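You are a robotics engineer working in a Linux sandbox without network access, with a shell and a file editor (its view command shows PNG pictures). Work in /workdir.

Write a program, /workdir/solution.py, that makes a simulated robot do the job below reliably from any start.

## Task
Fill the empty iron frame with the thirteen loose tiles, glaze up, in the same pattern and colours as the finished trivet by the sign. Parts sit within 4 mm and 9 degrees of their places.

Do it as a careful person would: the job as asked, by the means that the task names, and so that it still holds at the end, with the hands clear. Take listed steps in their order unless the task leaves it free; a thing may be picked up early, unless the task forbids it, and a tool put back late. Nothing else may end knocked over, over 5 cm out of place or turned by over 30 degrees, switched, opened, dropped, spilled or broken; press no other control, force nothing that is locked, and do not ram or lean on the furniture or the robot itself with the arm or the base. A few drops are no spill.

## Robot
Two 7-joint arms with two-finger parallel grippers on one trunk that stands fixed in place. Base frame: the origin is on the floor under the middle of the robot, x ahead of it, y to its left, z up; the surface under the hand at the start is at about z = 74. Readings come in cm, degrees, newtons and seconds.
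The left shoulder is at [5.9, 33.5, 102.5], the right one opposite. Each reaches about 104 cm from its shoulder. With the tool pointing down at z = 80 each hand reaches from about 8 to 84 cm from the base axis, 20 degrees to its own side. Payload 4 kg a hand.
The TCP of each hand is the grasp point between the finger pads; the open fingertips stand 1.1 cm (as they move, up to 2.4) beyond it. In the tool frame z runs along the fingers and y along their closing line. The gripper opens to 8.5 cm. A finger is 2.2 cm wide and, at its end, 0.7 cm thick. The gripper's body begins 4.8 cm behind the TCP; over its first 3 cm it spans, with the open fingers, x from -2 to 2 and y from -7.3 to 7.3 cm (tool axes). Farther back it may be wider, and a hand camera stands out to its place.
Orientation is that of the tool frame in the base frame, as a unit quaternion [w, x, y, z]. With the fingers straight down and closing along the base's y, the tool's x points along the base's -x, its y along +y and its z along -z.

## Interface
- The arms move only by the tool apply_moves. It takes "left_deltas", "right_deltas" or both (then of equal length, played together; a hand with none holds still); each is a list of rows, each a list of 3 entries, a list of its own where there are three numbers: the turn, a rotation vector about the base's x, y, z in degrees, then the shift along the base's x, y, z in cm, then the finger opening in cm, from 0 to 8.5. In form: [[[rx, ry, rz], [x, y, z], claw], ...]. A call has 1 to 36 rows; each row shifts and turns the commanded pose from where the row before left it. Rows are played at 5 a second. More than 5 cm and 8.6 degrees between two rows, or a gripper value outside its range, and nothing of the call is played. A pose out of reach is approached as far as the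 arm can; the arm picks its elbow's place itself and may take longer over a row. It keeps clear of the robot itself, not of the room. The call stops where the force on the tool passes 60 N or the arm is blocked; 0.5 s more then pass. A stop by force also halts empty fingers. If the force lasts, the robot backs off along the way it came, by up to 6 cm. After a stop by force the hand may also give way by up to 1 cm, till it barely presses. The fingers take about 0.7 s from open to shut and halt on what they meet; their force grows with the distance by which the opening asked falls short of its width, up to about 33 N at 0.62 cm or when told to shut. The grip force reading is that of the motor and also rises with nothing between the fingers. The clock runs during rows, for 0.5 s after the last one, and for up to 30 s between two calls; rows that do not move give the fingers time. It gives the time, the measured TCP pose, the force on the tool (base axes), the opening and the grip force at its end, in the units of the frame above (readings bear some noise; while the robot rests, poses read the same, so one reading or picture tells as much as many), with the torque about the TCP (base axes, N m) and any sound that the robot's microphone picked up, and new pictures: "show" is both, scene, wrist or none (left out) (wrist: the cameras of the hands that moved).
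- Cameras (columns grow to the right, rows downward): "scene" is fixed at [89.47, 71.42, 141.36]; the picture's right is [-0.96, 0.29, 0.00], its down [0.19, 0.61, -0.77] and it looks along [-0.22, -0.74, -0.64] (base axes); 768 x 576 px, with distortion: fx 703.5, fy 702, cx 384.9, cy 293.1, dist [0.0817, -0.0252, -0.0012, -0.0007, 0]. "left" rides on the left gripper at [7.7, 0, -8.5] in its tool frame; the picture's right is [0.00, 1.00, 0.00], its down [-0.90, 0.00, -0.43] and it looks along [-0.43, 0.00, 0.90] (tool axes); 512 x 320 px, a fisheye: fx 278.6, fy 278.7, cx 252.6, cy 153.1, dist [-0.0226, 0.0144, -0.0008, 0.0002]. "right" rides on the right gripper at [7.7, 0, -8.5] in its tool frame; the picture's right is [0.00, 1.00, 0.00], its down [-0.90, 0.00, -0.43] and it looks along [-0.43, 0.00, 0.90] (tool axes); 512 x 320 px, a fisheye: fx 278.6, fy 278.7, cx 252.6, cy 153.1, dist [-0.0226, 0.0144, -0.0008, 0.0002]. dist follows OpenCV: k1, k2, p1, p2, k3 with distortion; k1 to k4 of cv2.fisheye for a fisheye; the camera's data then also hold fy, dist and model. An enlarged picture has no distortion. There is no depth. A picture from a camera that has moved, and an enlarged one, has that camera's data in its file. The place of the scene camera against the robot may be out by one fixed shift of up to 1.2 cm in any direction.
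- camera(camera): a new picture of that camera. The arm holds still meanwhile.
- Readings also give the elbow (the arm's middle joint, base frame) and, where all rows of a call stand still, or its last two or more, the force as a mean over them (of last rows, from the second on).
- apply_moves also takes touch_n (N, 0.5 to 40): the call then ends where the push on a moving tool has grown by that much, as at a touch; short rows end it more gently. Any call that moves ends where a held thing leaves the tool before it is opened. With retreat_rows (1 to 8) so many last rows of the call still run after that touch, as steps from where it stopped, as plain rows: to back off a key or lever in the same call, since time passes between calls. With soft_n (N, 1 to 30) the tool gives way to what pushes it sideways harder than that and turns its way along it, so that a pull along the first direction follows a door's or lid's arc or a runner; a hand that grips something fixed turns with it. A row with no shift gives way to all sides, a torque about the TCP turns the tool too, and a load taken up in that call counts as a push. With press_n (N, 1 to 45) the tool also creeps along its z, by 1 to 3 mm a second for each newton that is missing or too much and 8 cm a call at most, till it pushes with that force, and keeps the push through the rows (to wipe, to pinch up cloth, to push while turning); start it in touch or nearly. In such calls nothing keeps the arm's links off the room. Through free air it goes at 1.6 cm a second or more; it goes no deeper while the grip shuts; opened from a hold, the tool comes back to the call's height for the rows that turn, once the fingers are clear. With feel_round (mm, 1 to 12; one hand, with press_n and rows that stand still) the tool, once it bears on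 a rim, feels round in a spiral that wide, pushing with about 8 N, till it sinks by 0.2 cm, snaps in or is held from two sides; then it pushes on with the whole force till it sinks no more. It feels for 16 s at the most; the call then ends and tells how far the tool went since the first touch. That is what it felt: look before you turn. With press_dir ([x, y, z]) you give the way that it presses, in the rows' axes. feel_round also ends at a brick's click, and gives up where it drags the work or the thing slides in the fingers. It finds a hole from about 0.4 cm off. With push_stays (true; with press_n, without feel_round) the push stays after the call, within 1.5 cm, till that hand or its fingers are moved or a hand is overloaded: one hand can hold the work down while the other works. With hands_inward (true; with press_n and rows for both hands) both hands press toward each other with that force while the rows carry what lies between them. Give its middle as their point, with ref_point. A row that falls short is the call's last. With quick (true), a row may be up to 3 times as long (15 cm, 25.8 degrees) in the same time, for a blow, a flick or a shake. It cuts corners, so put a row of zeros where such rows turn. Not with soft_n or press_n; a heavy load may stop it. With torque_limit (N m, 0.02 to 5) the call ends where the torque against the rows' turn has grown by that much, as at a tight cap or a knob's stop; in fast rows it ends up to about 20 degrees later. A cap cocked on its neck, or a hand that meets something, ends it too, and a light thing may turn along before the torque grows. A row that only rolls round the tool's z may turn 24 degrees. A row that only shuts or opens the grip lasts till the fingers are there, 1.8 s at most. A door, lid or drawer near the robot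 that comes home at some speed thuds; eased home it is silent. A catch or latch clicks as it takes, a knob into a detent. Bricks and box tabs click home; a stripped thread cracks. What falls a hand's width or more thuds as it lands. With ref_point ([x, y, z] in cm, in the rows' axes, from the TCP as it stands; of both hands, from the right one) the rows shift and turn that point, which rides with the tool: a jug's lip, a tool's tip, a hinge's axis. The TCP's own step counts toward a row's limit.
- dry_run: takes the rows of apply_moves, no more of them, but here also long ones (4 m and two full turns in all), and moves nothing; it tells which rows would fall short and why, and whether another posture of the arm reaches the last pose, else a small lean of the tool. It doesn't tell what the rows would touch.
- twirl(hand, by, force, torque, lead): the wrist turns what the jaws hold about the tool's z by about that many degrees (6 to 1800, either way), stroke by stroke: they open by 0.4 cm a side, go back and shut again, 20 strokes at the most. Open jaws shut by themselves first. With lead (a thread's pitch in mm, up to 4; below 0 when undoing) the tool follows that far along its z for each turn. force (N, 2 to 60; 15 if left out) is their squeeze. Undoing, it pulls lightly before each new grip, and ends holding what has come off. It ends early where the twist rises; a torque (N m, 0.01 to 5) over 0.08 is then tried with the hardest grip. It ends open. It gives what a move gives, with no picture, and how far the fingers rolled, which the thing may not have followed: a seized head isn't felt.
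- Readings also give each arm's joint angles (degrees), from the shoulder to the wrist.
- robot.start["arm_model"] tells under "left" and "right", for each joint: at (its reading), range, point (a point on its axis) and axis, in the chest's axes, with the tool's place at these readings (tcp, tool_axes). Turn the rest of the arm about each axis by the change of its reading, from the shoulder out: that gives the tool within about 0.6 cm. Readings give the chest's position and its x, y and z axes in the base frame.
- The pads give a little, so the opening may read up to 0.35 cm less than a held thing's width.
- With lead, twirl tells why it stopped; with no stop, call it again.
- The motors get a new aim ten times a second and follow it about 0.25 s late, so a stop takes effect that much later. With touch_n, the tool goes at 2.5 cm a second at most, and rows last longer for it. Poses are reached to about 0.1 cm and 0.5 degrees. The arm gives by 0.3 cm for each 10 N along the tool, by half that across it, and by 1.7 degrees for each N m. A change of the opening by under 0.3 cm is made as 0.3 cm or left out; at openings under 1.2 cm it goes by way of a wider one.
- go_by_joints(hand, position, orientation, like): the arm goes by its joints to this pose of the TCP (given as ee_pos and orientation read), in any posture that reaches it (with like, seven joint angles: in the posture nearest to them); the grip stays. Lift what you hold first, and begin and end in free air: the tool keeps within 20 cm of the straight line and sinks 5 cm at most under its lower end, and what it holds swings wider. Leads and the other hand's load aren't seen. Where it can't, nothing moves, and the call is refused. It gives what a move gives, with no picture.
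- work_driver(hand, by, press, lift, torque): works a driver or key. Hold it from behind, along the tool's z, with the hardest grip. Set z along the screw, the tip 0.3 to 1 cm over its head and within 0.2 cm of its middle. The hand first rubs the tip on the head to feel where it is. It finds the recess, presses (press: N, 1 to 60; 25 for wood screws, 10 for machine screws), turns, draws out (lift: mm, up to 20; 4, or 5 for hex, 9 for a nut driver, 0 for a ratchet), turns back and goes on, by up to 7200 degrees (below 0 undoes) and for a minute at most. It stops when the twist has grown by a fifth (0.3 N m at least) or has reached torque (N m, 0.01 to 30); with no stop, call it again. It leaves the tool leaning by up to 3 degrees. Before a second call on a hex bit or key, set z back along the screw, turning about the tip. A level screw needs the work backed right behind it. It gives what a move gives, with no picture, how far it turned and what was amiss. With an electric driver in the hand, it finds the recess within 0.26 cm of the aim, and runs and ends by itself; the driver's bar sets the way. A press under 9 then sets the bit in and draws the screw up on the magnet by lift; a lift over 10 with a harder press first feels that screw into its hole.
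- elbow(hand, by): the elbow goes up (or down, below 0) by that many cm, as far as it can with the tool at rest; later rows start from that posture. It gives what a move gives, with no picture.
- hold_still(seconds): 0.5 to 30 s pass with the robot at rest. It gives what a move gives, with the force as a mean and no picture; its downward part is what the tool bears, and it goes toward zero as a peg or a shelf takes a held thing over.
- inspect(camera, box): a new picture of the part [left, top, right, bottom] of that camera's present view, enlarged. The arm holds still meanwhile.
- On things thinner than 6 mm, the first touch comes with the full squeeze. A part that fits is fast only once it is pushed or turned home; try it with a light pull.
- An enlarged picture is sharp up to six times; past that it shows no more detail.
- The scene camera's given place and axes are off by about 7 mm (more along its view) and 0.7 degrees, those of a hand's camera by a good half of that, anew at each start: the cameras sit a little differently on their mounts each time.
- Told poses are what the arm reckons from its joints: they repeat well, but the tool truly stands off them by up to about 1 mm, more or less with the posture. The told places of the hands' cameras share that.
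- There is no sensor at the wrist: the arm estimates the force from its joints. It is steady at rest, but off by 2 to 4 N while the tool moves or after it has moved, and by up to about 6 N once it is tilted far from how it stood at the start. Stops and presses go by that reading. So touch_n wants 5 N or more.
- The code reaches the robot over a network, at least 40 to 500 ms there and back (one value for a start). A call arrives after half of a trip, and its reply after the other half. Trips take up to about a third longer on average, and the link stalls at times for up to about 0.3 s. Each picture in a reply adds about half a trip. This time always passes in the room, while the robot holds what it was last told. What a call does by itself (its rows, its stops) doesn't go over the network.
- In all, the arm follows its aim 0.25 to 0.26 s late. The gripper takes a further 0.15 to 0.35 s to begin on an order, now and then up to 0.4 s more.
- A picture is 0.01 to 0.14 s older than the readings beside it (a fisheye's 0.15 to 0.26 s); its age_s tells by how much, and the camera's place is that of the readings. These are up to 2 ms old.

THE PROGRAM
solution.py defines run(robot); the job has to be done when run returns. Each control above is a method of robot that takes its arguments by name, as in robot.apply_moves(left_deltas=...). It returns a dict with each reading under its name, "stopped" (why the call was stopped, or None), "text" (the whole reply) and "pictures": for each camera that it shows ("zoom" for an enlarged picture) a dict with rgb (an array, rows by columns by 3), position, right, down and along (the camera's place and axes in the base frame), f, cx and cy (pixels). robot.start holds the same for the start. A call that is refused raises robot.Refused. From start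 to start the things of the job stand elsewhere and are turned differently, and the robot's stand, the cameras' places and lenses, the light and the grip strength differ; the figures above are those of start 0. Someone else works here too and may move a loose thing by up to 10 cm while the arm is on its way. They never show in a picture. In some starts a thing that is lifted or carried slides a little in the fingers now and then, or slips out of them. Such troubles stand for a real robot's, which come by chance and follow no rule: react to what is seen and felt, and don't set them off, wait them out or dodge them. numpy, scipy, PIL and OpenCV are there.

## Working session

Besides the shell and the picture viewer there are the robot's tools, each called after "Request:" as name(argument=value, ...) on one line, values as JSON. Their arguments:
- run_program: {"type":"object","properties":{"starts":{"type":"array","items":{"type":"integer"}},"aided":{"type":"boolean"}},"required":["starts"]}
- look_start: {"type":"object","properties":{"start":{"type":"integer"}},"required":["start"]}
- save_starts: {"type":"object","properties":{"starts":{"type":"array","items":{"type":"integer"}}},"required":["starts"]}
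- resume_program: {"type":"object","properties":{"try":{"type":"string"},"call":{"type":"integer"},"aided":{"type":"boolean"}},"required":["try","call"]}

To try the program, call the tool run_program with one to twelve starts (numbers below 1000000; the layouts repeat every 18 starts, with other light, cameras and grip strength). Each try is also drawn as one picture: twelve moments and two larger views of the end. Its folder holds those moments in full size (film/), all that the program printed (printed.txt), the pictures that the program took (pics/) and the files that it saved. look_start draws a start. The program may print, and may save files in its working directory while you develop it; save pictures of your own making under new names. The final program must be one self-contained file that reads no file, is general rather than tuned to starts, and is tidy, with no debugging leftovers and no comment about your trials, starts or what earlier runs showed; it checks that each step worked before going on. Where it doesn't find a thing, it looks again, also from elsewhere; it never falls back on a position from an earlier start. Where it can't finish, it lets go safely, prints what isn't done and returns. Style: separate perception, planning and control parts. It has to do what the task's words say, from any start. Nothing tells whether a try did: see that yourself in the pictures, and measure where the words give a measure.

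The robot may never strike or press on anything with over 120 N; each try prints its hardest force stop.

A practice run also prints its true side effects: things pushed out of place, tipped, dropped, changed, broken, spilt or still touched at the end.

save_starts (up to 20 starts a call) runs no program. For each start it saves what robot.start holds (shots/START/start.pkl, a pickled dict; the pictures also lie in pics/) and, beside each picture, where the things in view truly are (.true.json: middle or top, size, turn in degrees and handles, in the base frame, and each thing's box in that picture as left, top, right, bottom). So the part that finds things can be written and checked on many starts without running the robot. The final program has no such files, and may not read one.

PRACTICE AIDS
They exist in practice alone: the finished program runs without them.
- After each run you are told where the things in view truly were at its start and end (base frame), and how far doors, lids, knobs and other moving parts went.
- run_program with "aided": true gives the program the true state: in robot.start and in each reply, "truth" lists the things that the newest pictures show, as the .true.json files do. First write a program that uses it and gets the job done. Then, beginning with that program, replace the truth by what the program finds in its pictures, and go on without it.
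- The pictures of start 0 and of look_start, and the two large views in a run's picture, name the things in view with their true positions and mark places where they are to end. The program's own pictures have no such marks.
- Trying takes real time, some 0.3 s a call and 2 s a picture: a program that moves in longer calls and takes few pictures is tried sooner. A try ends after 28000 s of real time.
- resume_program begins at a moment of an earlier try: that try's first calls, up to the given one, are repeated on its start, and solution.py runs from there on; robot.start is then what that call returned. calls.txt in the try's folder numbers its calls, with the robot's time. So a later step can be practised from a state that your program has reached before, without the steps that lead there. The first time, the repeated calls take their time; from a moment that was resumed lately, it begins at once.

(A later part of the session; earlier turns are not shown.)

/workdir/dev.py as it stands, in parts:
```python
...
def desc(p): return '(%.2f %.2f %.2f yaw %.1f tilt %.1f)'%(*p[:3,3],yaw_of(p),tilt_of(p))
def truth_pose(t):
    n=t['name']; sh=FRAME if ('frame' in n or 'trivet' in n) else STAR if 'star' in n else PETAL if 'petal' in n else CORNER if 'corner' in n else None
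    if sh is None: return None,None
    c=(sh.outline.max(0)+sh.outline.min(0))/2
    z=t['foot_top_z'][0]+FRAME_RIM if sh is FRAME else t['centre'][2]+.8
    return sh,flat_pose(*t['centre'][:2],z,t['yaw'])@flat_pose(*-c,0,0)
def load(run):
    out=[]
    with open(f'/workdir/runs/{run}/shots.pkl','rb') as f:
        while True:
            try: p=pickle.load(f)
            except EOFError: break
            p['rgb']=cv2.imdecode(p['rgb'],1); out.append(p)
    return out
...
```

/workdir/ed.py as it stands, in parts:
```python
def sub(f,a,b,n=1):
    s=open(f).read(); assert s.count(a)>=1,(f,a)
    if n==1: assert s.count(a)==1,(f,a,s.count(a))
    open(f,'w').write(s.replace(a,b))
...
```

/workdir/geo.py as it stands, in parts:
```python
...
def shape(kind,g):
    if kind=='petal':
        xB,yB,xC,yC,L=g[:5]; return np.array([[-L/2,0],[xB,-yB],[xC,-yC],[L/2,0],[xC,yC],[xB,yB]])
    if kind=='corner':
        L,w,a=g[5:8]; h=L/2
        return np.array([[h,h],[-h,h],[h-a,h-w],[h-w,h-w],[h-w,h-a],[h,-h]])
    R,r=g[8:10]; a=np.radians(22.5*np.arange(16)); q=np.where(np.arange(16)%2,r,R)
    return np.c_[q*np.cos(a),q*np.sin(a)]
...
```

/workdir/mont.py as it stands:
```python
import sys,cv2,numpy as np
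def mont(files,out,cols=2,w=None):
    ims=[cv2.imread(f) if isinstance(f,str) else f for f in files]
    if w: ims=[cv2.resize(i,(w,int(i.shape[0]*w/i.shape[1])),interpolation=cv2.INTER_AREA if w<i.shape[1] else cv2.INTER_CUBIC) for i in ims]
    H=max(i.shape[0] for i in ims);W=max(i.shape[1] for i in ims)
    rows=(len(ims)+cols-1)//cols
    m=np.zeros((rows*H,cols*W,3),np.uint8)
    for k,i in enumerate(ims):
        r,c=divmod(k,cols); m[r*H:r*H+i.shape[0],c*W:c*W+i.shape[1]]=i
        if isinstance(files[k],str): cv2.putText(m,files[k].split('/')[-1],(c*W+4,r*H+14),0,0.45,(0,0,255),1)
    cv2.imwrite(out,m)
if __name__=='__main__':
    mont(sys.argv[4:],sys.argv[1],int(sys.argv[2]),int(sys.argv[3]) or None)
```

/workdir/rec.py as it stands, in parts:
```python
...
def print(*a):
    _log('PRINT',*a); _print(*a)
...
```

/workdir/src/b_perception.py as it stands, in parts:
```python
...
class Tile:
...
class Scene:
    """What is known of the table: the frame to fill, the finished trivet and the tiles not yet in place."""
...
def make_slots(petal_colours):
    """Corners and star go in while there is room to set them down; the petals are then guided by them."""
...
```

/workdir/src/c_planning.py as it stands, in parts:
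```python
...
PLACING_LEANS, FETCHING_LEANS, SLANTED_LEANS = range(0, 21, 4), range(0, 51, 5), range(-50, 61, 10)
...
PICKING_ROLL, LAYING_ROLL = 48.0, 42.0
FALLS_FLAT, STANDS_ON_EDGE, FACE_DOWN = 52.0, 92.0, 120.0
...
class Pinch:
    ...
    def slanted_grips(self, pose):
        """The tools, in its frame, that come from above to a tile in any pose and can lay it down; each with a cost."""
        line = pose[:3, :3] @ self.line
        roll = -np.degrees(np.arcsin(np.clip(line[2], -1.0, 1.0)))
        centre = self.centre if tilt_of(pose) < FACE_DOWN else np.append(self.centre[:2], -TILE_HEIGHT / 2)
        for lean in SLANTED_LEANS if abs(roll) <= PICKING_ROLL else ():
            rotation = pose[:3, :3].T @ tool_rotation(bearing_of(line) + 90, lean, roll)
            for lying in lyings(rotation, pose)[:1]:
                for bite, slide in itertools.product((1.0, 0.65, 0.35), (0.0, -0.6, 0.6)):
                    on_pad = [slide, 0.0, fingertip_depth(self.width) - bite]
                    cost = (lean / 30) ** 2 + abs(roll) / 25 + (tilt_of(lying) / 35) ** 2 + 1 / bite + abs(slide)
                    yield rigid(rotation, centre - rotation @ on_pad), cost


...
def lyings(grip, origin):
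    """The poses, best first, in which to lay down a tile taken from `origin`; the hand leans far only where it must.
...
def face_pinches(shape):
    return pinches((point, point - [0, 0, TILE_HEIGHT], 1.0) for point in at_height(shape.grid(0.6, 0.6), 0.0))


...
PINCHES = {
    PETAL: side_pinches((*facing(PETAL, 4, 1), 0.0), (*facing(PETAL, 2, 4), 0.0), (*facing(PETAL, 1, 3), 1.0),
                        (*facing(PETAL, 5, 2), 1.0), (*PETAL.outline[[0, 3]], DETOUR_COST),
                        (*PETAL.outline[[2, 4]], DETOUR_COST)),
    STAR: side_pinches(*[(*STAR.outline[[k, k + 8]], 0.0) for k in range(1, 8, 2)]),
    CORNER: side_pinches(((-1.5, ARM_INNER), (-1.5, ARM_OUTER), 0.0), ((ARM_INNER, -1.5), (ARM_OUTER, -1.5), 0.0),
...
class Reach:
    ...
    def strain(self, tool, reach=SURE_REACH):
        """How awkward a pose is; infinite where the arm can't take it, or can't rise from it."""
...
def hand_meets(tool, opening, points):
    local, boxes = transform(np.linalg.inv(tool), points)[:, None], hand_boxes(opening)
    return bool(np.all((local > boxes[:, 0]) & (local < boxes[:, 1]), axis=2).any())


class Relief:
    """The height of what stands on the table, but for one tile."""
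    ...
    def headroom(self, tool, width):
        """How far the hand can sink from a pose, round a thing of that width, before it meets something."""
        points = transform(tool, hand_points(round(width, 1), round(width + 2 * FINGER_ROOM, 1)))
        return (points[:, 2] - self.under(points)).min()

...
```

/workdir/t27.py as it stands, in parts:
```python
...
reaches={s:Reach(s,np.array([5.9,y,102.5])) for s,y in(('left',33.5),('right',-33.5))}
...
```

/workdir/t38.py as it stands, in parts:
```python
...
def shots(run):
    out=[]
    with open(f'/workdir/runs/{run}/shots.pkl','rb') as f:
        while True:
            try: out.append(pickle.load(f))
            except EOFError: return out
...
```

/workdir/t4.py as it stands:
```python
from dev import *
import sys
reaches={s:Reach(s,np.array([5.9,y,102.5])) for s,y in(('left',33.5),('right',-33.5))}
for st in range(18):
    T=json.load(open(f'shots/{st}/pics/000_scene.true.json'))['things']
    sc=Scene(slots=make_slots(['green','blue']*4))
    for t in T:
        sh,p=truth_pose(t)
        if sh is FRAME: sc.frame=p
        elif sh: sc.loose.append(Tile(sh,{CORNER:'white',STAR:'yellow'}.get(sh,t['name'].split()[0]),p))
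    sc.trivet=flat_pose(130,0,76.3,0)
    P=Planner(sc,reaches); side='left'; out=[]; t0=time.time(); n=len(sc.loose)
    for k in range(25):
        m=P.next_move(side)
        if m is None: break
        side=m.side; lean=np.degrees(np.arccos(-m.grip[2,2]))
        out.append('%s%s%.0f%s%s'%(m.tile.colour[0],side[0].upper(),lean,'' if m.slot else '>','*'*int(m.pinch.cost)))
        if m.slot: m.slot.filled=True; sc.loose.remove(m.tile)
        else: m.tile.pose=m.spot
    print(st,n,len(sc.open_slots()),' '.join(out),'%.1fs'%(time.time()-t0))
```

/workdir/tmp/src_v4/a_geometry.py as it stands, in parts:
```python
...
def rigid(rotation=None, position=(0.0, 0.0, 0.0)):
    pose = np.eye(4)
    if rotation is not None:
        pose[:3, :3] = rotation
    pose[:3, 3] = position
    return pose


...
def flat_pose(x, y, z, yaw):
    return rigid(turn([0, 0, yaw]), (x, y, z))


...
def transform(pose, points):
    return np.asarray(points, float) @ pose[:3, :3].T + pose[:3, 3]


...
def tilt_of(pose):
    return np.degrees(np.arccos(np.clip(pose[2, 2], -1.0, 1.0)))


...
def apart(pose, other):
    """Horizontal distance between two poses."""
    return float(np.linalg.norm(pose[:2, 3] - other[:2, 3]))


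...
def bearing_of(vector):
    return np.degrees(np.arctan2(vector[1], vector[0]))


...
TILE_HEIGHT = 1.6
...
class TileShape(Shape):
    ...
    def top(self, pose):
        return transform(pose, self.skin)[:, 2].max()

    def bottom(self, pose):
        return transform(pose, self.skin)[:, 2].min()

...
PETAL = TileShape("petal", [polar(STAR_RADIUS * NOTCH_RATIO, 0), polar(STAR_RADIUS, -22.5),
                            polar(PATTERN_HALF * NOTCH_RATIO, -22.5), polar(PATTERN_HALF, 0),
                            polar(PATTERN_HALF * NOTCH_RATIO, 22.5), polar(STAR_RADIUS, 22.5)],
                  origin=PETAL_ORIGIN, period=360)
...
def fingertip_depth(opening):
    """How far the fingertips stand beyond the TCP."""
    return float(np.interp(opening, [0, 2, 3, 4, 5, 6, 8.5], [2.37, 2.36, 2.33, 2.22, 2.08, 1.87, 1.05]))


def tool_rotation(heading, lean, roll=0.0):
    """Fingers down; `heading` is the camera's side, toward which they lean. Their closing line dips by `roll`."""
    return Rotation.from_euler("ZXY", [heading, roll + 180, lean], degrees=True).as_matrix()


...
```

```bash
cd /workdir && cat t38.py | head -30; cat t27.py; cat t48.py; cat > t54.py <<'EOF'
from t38 import *
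from t27 import reaches
S=shots('013_start117'); ks=[k for k,s in enumerate(S) if 'follow_clay' in s['chain']][-6:]
sc=Scene(frame=flat_pose(69.82,4.4,76.3,88.4),trivet=flat_pose(92,10,76.3,0),slots=make_slots(['green','blue']*4))
T=[t for k in ks for t in S[k]['truth'] if 'tile' in t['name'] and t['tilt']<3]
for s in sc.slots: s.filled=any(apart(truth_pose(t)[1],sc.frame@s.place)<.5 for t in T)
print([int(s.filled) for s in sc.slots])
tile=Tile(PETAL,'blue',pickle.load(open('tmp/p117.pkl','rb'))); sc.loose=[tile]
print(desc(tile.pose),tile.shape.top(tile.pose),tile.shape.bottom(tile.pose))
relief, skin = Relief(sc, tile), transform(tile.pose, tile.shape.skin)
C=collections.Counter(); best=[]
for pinch in PINCHES[tile.shape] + face_pinches(tile.shape):
    g=list(pinch.slanted_grips(tile.pose))
    C['nogrips']+= not g
    for grip,cost in g:
        tool=tile.pose@grip
        if not any(np.isfinite(r.strain(tool)) for r in reaches.values()): C['strain']+=1; continue
        if hand_meets(tool,pinch.width+.1,skin): C['meets']+=1; continue
        h=relief.headroom(tool,pinch.width); best.append((h,pinch.width,cost)); C['rest']+=1
print(C); print(sorted(best,reverse=True)[:10])
EOF
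python3 t54.py
```

```text
from dev import *
import re,sys
def shots(run):
    out=[]
    with open(f'/workdir/runs/{run}/shots.pkl','rb') as f:
        while True:
            try: out.append(pickle.load(f))
            except EOFError: return out
def dec(s): s=dict(s); s['rgb']=cv2.imdecode(s['rgb'],1); return s
KIND={c:s for s,c in TILE_KINDS}
def truth_near(s,colour,p):
    T=[t for t in s['truth'] if 'tile' in t['name'] and t['name'].startswith({'white':'corner','yellow':'star'}.get(colour,colour))]
    return min(T,key=lambda t:np.linalg.norm(np.array(t['centre'][:2])-p[:2]),default=None)
if __name__=='__main__':
  cases=[]
  for run in sorted(r.split('/')[1] for r in glob.glob('runs/01[01]_*')):
    L=open(f'runs/{run}/log.txt').read().split('\n'); S=None
    for a,b in zip(L,L[1:]):
        m=re.search(r'picture (\d+) look_down<look_closely',a)
        if not m: continue
        r=re.search(r'locate_tile (\w+) \w+ (None|\(.*?\)) from \((.*?)\)(.*)',b)
        if not r: continue
        S=S or shots(run); k=int(m.group(1)); g=[float(x) for x in re.findall(r'-?\d+\.\d+',r.group(3))]
        res=None if r.group(2)=='None' else [float(x) for x in re.findall(r'-?\d+\.\d+',r.group(2))]
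        t=truth_near(S[k],r.group(1),np.array(res or g))
        cases.append(dict(run=run,k=k,colour=r.group(1),guess=g,res=res,truth=t,hint='follow_hints' in S[k]['chain'],shot=S[k],sup=max([float(x) for x in re.findall(r' (\d\.\d\d)/',r.group(4))],default=0)))
  pickle.dump(cases,open('tmp/close.pkl','wb')); print(len(cases),sum(c['res'] is None for c in cases))
  for i,c in enumerate(cases):
    if c['res'] and c['truth'] and (abs(c['res'][4]-c['truth']['tilt'])>4): print(i,c['run'][4:],c['k'],c['colour'],c['hint'],c['res'],c['truth']['centre'],c['truth']['tilt'],c['sup'])
  print('good tilted',sorted((c['sup'],c['res'][4]) for c in cases if c['res'] and c['truth'] and c['res'][4]>6 and abs(c['res'][4]-c['truth']['tilt'])<=4))
from dev import *
import sys
from scipy.optimize import minimize
reaches={s:Reach(s,np.array([5.9,y,102.5])) for s,y in(('left',33.5),('right',-33.5))}
def true_relief(sc):
    r=Relief.__new__(Relief); r.heights=np.full(r.SIZE,TABLE,np.float32)
    r.add(transform(sc.frame,at_height(square(FRAME_HALF),0)),76.3); r.add(transform(sc.frame,at_height(square(FRAME_HALF-.5),0)),75.4)
    for s in sc.slots:
        if s.filled: r.add(transform(sc.frame@s.place,at_height(s.shape.outline,0)),77.0)
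    for t in sc.loose: r.add(transform(t.pose,at_height(t.shape.outline,0)),75.6)
    return r
def body(sh):
    ed=lambda o:np.vstack([a+(b-a)*t for a,b in zip(o,np.roll(o,-1,0)) for t in np.arange(0,1,.2/np.linalg.norm(b-a))])
    P=[at_height(ed(inset(sh.outline,i)),z) for i,z in ((0,0),(0,-.4),(0,-.8),(.13,-1.2),(.27,-1.6))]+[at_height(sh.grid(.25,.3),z) for z in (0,-1.6)]
    com=np.append(sh.grid(.25,0).mean(0),-.78); return np.vstack(P)-com,com
B={sh:body(sh) for sh in (PETAL,STAR,CORNER)}
def settle(sh,r,xy,R):
    P,com=B[sh]
    def z(R):
        Q=P@R.T+[*xy,0]; return (r.under(Q)-Q[:,2]).max()
    cur=z(R)
    for step in (4,2,1,.5):
        for _ in range(40):
            c=[turn([*polar(step,a),0])@R for a in range(0,360,20)]; zs=[z(x) for x in c]
            if min(zs)>=cur-1e-4: break
            cur=min(zs); R=c[int(np.argmin(zs))]
    return rigid(R,[*xy,cur])@rigid(None,-com)
def case(seed):
    rng=np.random.default_rng(seed); st=rng.integers(18)
    T=json.load(open(f'shots/{st}/pics/000_scene.true.json'))['things']
    sc=Scene(slots=make_slots(['green','blue']*4))
    for t in T:
        sh,p=truth_pose(t)
        if sh is FRAME: sc.frame=p
        elif sh: sc.loose.append(Tile(sh,{CORNER:'white',STAR:'yellow'}.get(sh,t['name'].split()[0]),p))
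    sc.trivet=flat_pose(95,12,76.3,0)
    order=sorted(sc.slots,key=lambda s:s.rank+rng.random()*.5); n=rng.integers(13)
    for s in order[:n+1]:
        t=rng.permutation([t for t in sc.loose if s.takes(t)])[0]; sc.loose.remove(t); s.filled=s is not order[n]
    goal=sc.frame@order[n].place; way=t.pose[:2,3]-goal[:2,3]; way/=np.linalg.norm(way)
    far=next(d for d in np.arange(0,30,.2) if not within_frame(sc.frame,shifted(goal,[*(d*way),0]),2.5))
    off=way*far*rng.random()
    R=turn([0,0,yaw_of(goal)+rng.normal()*3*np.linalg.norm(off)])
    if seed%5==0: R=turn([*polar(85,rng.random()*360),0])@R
    com=transform(goal,B[t.shape][1])
    t.pose=settle(t.shape,true_relief(sc),com[:2]+off,R); sc.loose.append(t)
    return sc,t,order[n],n
if __name__=='__main__':
    tot=collections.Counter()
    for seed in range(int(sys.argv[1]),int(sys.argv[2])):
        sc,t,slot,n=case(seed); P=Planner(sc,reaches); t0=time.time()
        if slot.holds(sc.frame,t.pose) or not sc.is_astray(t) or tilt_of(t.pose)>120: tot['skip']+=1; continue
        m=P.set_aside(t); tot[bool(m)]+=1
        rel=np.linalg.inv(sc.frame)@t.pose
        txt='%d n=%d %s rel %s top %.1f miss %s'%(seed,n,t,desc(rel),t.shape.top(t.pose),slot.misfit(sc.frame,t.pose).round(1))
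        if not m: print('NONE',txt,'%.1fs'%(time.time()-t0))
        elif len(sys.argv)>3:
            tool=t.pose@m.grip; print(txt,m.side,'w %.1f cost %.1f tooltilt %.0f spot %s'%(m.pinch.width,m.cost,180-tilt_of(tool),desc(m.spot)),'%.1fs'%(time.time()-t0))
    print(tot)
from t27 import *
import t27
def case2(seed,tilt):
    rng=np.random.default_rng(seed); st=rng.integers(18)
    T=json.load(open(f'shots/{st}/pics/000_scene.true.json'))['things']
    sc=Scene(slots=make_slots(['green','blue']*4))
    for t in T:
        sh,p=truth_pose(t)
        if sh is FRAME: sc.frame=p
        elif sh: sc.loose.append(Tile(sh,{CORNER:'white',STAR:'yellow'}.get(sh,t['name'].split()[0]),p))
    sc.trivet=flat_pose(95,12,76.3,0)
    order=sorted(sc.slots,key=lambda s:s.rank+rng.random()*.5); n=rng.integers(13)
    for s in order[:n+1]:
        t=rng.permutation([t for t in sc.loose if s.takes(t)])[0]; sc.loose.remove(t); s.filled=s is not order[n]
    goal=sc.frame@order[n].place; way=t.pose[:2,3]-goal[:2,3]; way/=np.linalg.norm(way)
    far=next(d for d in np.arange(0,30,.2) if not within_frame(sc.frame,shifted(goal,[*(d*way),0]),6))
    off=way*far*rng.random()
    R=turn([*polar(tilt,rng.random()*360),0])@turn([0,0,rng.random()*360])
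    com=transform(goal,B[t.shape][1])
    t.pose=settle(t.shape,true_relief(sc),com[:2]+off,R); sc.loose.append(t)
    return sc,t,order[n],n
if __name__=='__main__':
    tot=collections.Counter()
    for seed in range(int(sys.argv[1]),int(sys.argv[2])):
        sc,t,slot,n=case2(seed,float(sys.argv[3])); P=Planner(sc,reaches); t0=time.time()
        if tilt_of(t.pose)<60: tot['skip']+=1; continue
        m=P.set_aside(t); tot[t.shape.name,within_frame(sc.frame,t.pose,-1),bool(m)]+=1
        rel=np.linalg.inv(sc.frame)@t.pose
        txt='%d n=%d %s rel %s top %.1f'%(seed,n,t,desc(rel),t.shape.top(t.pose))
        if not m: print('NONE',txt,'%.1fs'%(time.time()-t0))
        elif len(sys.argv)>4:
            tool=t.pose@m.grip; print(txt,m.side,'w %.1f cost %.1f tooltilt %.0f spot %s'%(m.pinch.width,m.cost,180-tilt_of(tool),desc(m.spot)),'%.1fs'%(time.time()-t0))
    print(sorted(tot.items()))
[1, 1, 1, 1, 1, 0, 0, 1, 1, 1, 1, 0, 0]
(70.89 8.73 76.08 yaw 69.9 tilt 159.0) 78.3117852349782 75.40095310594903
Counter({'rest': 667, 'strain': 629, 'nogrips': 26})
[(np.float64(-0.4005042060192494), np.float64(3.7532903256660384), np.float64(10.003369935451287)), (np.float64(-0.4005042060192494), np.float64(3.7532903256660384), np.float64(10.003369935451287)), (np.float64(-0.4005042060192494), np.float64(3.7532903256660384), np.float64(9.403369935451288)), (np.float64(-0.49072313383753396), np.float64(3.7532903256660384), np.float64(30.092239631725217)), (np.float64(-0.5677279614609319), np.float64(3.7532903256660384), np.float64(30.42557551437706)), (np.float64(-0.5948562425808461), np.float64(3.7532903256660384), np.float64(29.492239631725216)), (np.float64(-0.6291789361683726), np.float64(3.7532903256660384), np.float64(30.981129090317427)), (np.float64(-0.6732089011891134), np.float64(3.7532903256660384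), np.float64(31.758904014491545)), (np.float64(-0.6984800283162116), np.float64(3.7532903256660384), np.float64(32.758901334968186)), (np.float64(-0.6989893513241583), np.float64(3.7532903256660384), np.float64(30.092239631725217))]
```

```bash
cd /workdir && cat ed.py && cp -r src tmp/src_v5 && cat > e5.py <<'EOF'
from ed import *
sub(C,'''        centre = self.centre if tilt_of(pose) < FACE_DOWN else np.append(self.centre[:2], -TILE_HEIGHT / 2)
        for lean in SLANTED_LEANS if abs(roll) <= PICKING_ROLL else ():
            rotation = pose[:3, :3].T @ tool_rotation(bearing_of(line) + 90, lean, roll)
            for lying in lyings(rotation, pose)[:1]:
                for bite, slide in itertools.product((1.0, 0.65, 0.35), (0.0, -0.6, 0.6)):
                    on_pad = [slide, 0.0, fingertip_depth(self.width) - bite]
                    cost = (lean / 30) ** 2 + abs(roll) / 25 + (tilt_of(lying) / 35) ** 2 + 1 / bite + abs(slide)
                    yield rigid(rotation, centre - rotation @ on_pad), cost
''','''        centre = self.centre if tilt_of(pose) < FACE_DOWN else np.append(self.centre[:2], 0.25 - TILE_HEIGHT)
        bites = (1.0, 0.65, 0.35) if tilt_of(pose) < FACE_DOWN else (1.5, 1.1, 0.7, 0.35)
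        for lean in SLANTED_LEANS if abs(roll) <= PICKING_ROLL else ():
            rotation = pose[:3, :3].T @ tool_rotation(bearing_of(line) + 90, lean, roll)
            for lying in lyings(rotation, pose)[:1]:
                for bite, slide in itertools.product(bites, (0.0, -0.6, 0.6)):
                    on_pad = [slide, 0.0, fingertip_depth(self.width) - bite]
                    cost = (lean / 30) ** 2 + abs(roll) / 25 + (tilt_of(lying) / 35) ** 2 + 1 / bite + abs(slide)
                    yield rigid(rotation, centre - rotation @ on_pad), cost
''')
EOF
head -12 dev.py
```

```text
def sub(f,a,b,n=1):
    s=open(f).read(); assert s.count(a)>=1,(f,a)
    if n==1: assert s.count(a)==1,(f,a,s.count(a))
    open(f,'w').write(s.replace(a,b))
def between(f,a,b,new):
    s=open(f).read(); i=s.index(a); j=s.index(b,i) if b else len(s); open(f,'w').write(s[:i]+new+s[j:])
A,B,C,D,E=['/workdir/src/%s.py'%n for n in ('a_geometry','b_perception','c_planning','d_control','e_job')]
import pickle,cv2,numpy as np,glob,time,json
np.set_printoptions(precision=2,suppress=True,linewidth=170)
exec(''.join(open(f).read() for f in sorted(glob.glob('/workdir/src/[a-e]_*.py'))))
from mont import mont
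def draw(view,fits,scale=1):
    im=cv2.resize(view.rgb[:,:,::-1].astype(np.uint8),None,fx=scale,fy=scale,interpolation=cv2.INTER_CUBIC)
    for f in fits:
        for marks,c in ((f.shape.upper_marks,(0,0,255)),(f.shape.lower_marks,(0,255,255))):
            P=transform(f.pose,marks); v=view.sees(P)
            for p,ok in zip(view.project(P),v):
                cv2.circle(im,tuple((((p+.5)*scale-.5)*16).clip(-1e5,1e5).round().astype(int)),14,c if ok else (255,0,255),-1,cv2.LINE_AA,4)
    return im
```

```bash
cd /workdir && cat > e5.py <<'EOF'
from ed import *
sub(C,'''        centre = self.centre if tilt_of(pose) < FACE_DOWN else np.append(self.centre[:2], -TILE_HEIGHT / 2)
''','''        heights = {self.centre[2]} if tilt_of(pose) < FACE_DOWN else {-TILE_HEIGHT / 2, -TILE_HEIGHT - self.centre[2]}
''')
sub(C,'''                for bite, slide in itertools.product((1.0, 0.65, 0.35), (0.0, -0.6, 0.6)):
                    on_pad = [slide, 0.0, fingertip_depth(self.width) - bite]
                    cost = (lean / 30) ** 2 + abs(roll) / 25 + (tilt_of(lying) / 35) ** 2 + 1 / bite + abs(slide)
                    yield rigid(rotation, centre - rotation @ on_pad), cost
''','''                for z, bite, slide in itertools.product(heights, (1.0, 0.65, 0.35), (0.0, -0.6, 0.6)):
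                    on_pad = [slide, 0.0, fingertip_depth(self.width) - bite]
                    taper = max(-TILE_HEIGHT / 2 - z, 0.0)  # a tile narrows toward its back
                    cost = (lean / 30) ** 2 + abs(roll) / 25 + (tilt_of(lying) / 35) ** 2 + 1 / bite + abs(slide) + 8 * taper
                    yield rigid(rotation, np.append(self.centre[:2], z) - rotation @ on_pad), cost
''')
EOF
PYTHONPATH=. python3 e5.py && python3 t54.py && sed -i 's/print(sorted(tot.items()))/print(sorted(tot.items(),key=str))/' t48.py && (timeout 550 python3 t48.py 0 40 170 > tmp/o1.txt & timeout 550 python3 t27.py 0 100 > tmp/o2.txt; wait; cat tmp/o1.txt tmp/o2.txt)
```

```text
[1, 1, 1, 1, 1, 0, 0, 1, 1, 1, 1, 0, 0]
(70.89 8.73 76.08 yaw 69.9 tilt 159.0) 78.3117852349782 75.40095310594903
Counter({'rest': 1334, 'strain': 1258, 'nogrips': 26})
[(np.float64(0.11281048918155534), np.float64(3.7532903256660384), np.float64(14.403369935451288)), (np.float64(0.11281048918155534), np.float64(3.7532903256660384), np.float64(14.403369935451288)), (np.float64(0.11281048918155534), np.float64(3.7532903256660384), np.float64(13.803369935451288)), (np.float64(0.022591561363270785), np.float64(3.7532903256660384), np.float64(34.49223963172522)), (np.float64(-0.0544132662601271), np.float64(3.7532903256660384), np.float64(34.82557551437706)), (np.float64(-0.08154154738004138), np.float64(3.7532903256660384), np.float64(33.89223963172522)), (np.float64(-0.11586424096756787), np.float64(3.7532903256660384), np.float64(35.38112909031743)), (np.float64(-0.1598942059883086), np.float64(3.7532903256660384), np.float64(36.15890401449155)), (np.float64(-0.18516533311542105), np.float64(3.7532903256660384), np.float64(37.158901334968185)), (np.float64(-0.18567465612335354), np.float64(3.7532903256660384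), np.float64(34.49223963172522))]
[(('corner', np.False_, True), 8), (('corner', np.True_, True), 3), (('petal', np.False_, True), 18), (('petal', np.True_, True), 7), (('star', np.False_, True), 2), (('star', np.True_, True), 2)]
NONE 63 n=7 blue petal rel (9.34 -6.11 -0.60 yaw -112.9 tilt 85.5) top 77.7 miss [12.8 22.1  1.3 85.5] 3.6s
Counter({True: 90, 'skip': 9, False: 1})
```

```bash
cd /workdir && timeout 500 python3 t4.py 2>&1 | tail -22 | cut -c1-200; python3 t53.py 2>&1 | tail -2 | cut -c1-300
```

```text
0 13 0 wL0 wL20 wR12 wR12 yR16 bR0 bL8 bL0 bL16 gL0 gL8 gL16 gR0 2.7s
1 13 0 wL0 wL16 wR0 wR20 yR35> yR4 bR0 bR0 bL4 bL0 gL0 gL0 gR0 gR0 2.6s
2 13 0 wL0 wL12 wR8 wR8 yR12 bR0 bR0 bL0 bL8 gL0 gL8 gL12 gR0 2.4s
3 13 0 wL0 wR0 wR12 wL30> wL12 yL25> yL0 bL0 bL0 bL4 bR0 gR0 gL0 gL4 gL8 2.8s
4 13 0 wL0 wL16 wR0 wR35> wR4 yR16 bR0 bR12 bL0 bL0 gL0 gL0 gL8 gR0 2.6s
5 13 0 wL0 wL8 wR4 wR12 yR20 bR4 bR16 bL0 bL8 gL0 gL8 gL0 gR16 2.3s
6 13 0 wL0 wL20 wR0 wR12 yR16 bR0 bR0 bL0 bL0 gL0 gL0 gL16 gR0 2.6s
7 13 0 wL0 wL16 wR0 wR12 yR20 bR0 bR4 bL0 bL4 gL0 gL4 gL4 gR0 2.5s
8 13 0 wL0 wL8 wR8 wR4 yR20 bR0 bR0 bL0 bL4 gL0 gL4 gL20 gR0 2.2s
9 13 0 wL0 wL20 wR0 wR12 yR16 bR20 bL0 bL0 bL12 gL0 gL4 gL4 gR16 2.5s
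10 13 0 wL0 wL16 wR0 wR50> wR8 yR12 bR0 bL0 bL0 bL0 gL0 gL0 gL8 gR0 2.6s
11 13 0 wL0 wL8 wR0 wR40> wR12 yR16 bR0 bL0 bL0 bL0 gL0 gL4 gL4 gR0 3.2s
12 13 0 wL0 wL16 wR0 wR12 yR25> yR4 bR0 bL0 bL4 bL4 gL0 gL0 gL8 gR0 2.9s
13 13 0 wL0 wL20 wR0 wR16 yR20 bR0 bL0 bL4 bL0 gL0 gL4 gL4 gR0 2.9s
14 13 0 wL0 wL16 wR0 wR30> wR8 yR16 bR0 bR16 bL0 bL8 gL0 gL8 gL12 gR0 3.0s
15 13 0 wL0 wL8 wR0 wR35> wR8 yL20 bL0 bL8 bL0 bR4 gR16 gL0 gL8 gL4 3.4s
16 13 0 wL4 wR0 wL25> wL0 wR25> wR8 yR12 bR0 bR0 bL0 bL8 gL0 gL4 gL8 gR12 3.2s
17 13 0 wL0 wL16 wR0 wR20 yR16 bR0 bL0 bL0 bL8 gL0 gL0 gL4 gR8 3.1s
(70.89 8.73 76.08 yaw 69.9 tilt 159.0) 78.3117852349782 75.40095310594903
(Pinch(centre=(np.float64(-0.49022677656442615), np.float64(0.30139692178171973), np.float64(-0.25)), line=(np.float64(-0.7071067811865476), np.float64(-0.7071067811865475), np.float64(-0.0)), width=np.float64(3.7532903256660384), cost=1.0), '(70.00 18.00 76.20 yaw 31.4 tilt 89.0)', np.float64(14.67
```

```bash
cd /workdir && awk 'length>120 {print FILENAME":"FNR": "length}' src/*.py; python3 -m pyflakes --version; python3 -m pycodestyle --version; python3 --version
```

```text
src/a_geometry.py:159: 121
src/a_geometry.py:162: 128
src/b_perception.py:74: 123
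src/b_perception.py:107: 125
src/b_perception.py:205: 121
src/b_perception.py:346: 123
src/b_perception.py:347: 122
src/b_perception.py:350: 121
src/b_perception.py:462: 122
src/b_perception.py:508: 121
src/c_planning.py:49: 125
src/c_planning.py:54: 121
src/c_planning.py:63: 123
src/c_planning.py:198: 121
src/c_planning.py:201: 121
src/c_planning.py:271: 127
src/c_planning.py:278: 123
src/c_planning.py:306: 130
src/d_control.py:63: 126
src/d_control.py:67: 121
src/e_job.py:189: 122
src/e_job.py:202: 124
src/e_job.py:232: 129
src/e_job.py:354: 121
src/e_job.py:406: 127
Python 3.13.15
python3.13: No module named pyflakes
python3.13: No module named pycodestyle
```

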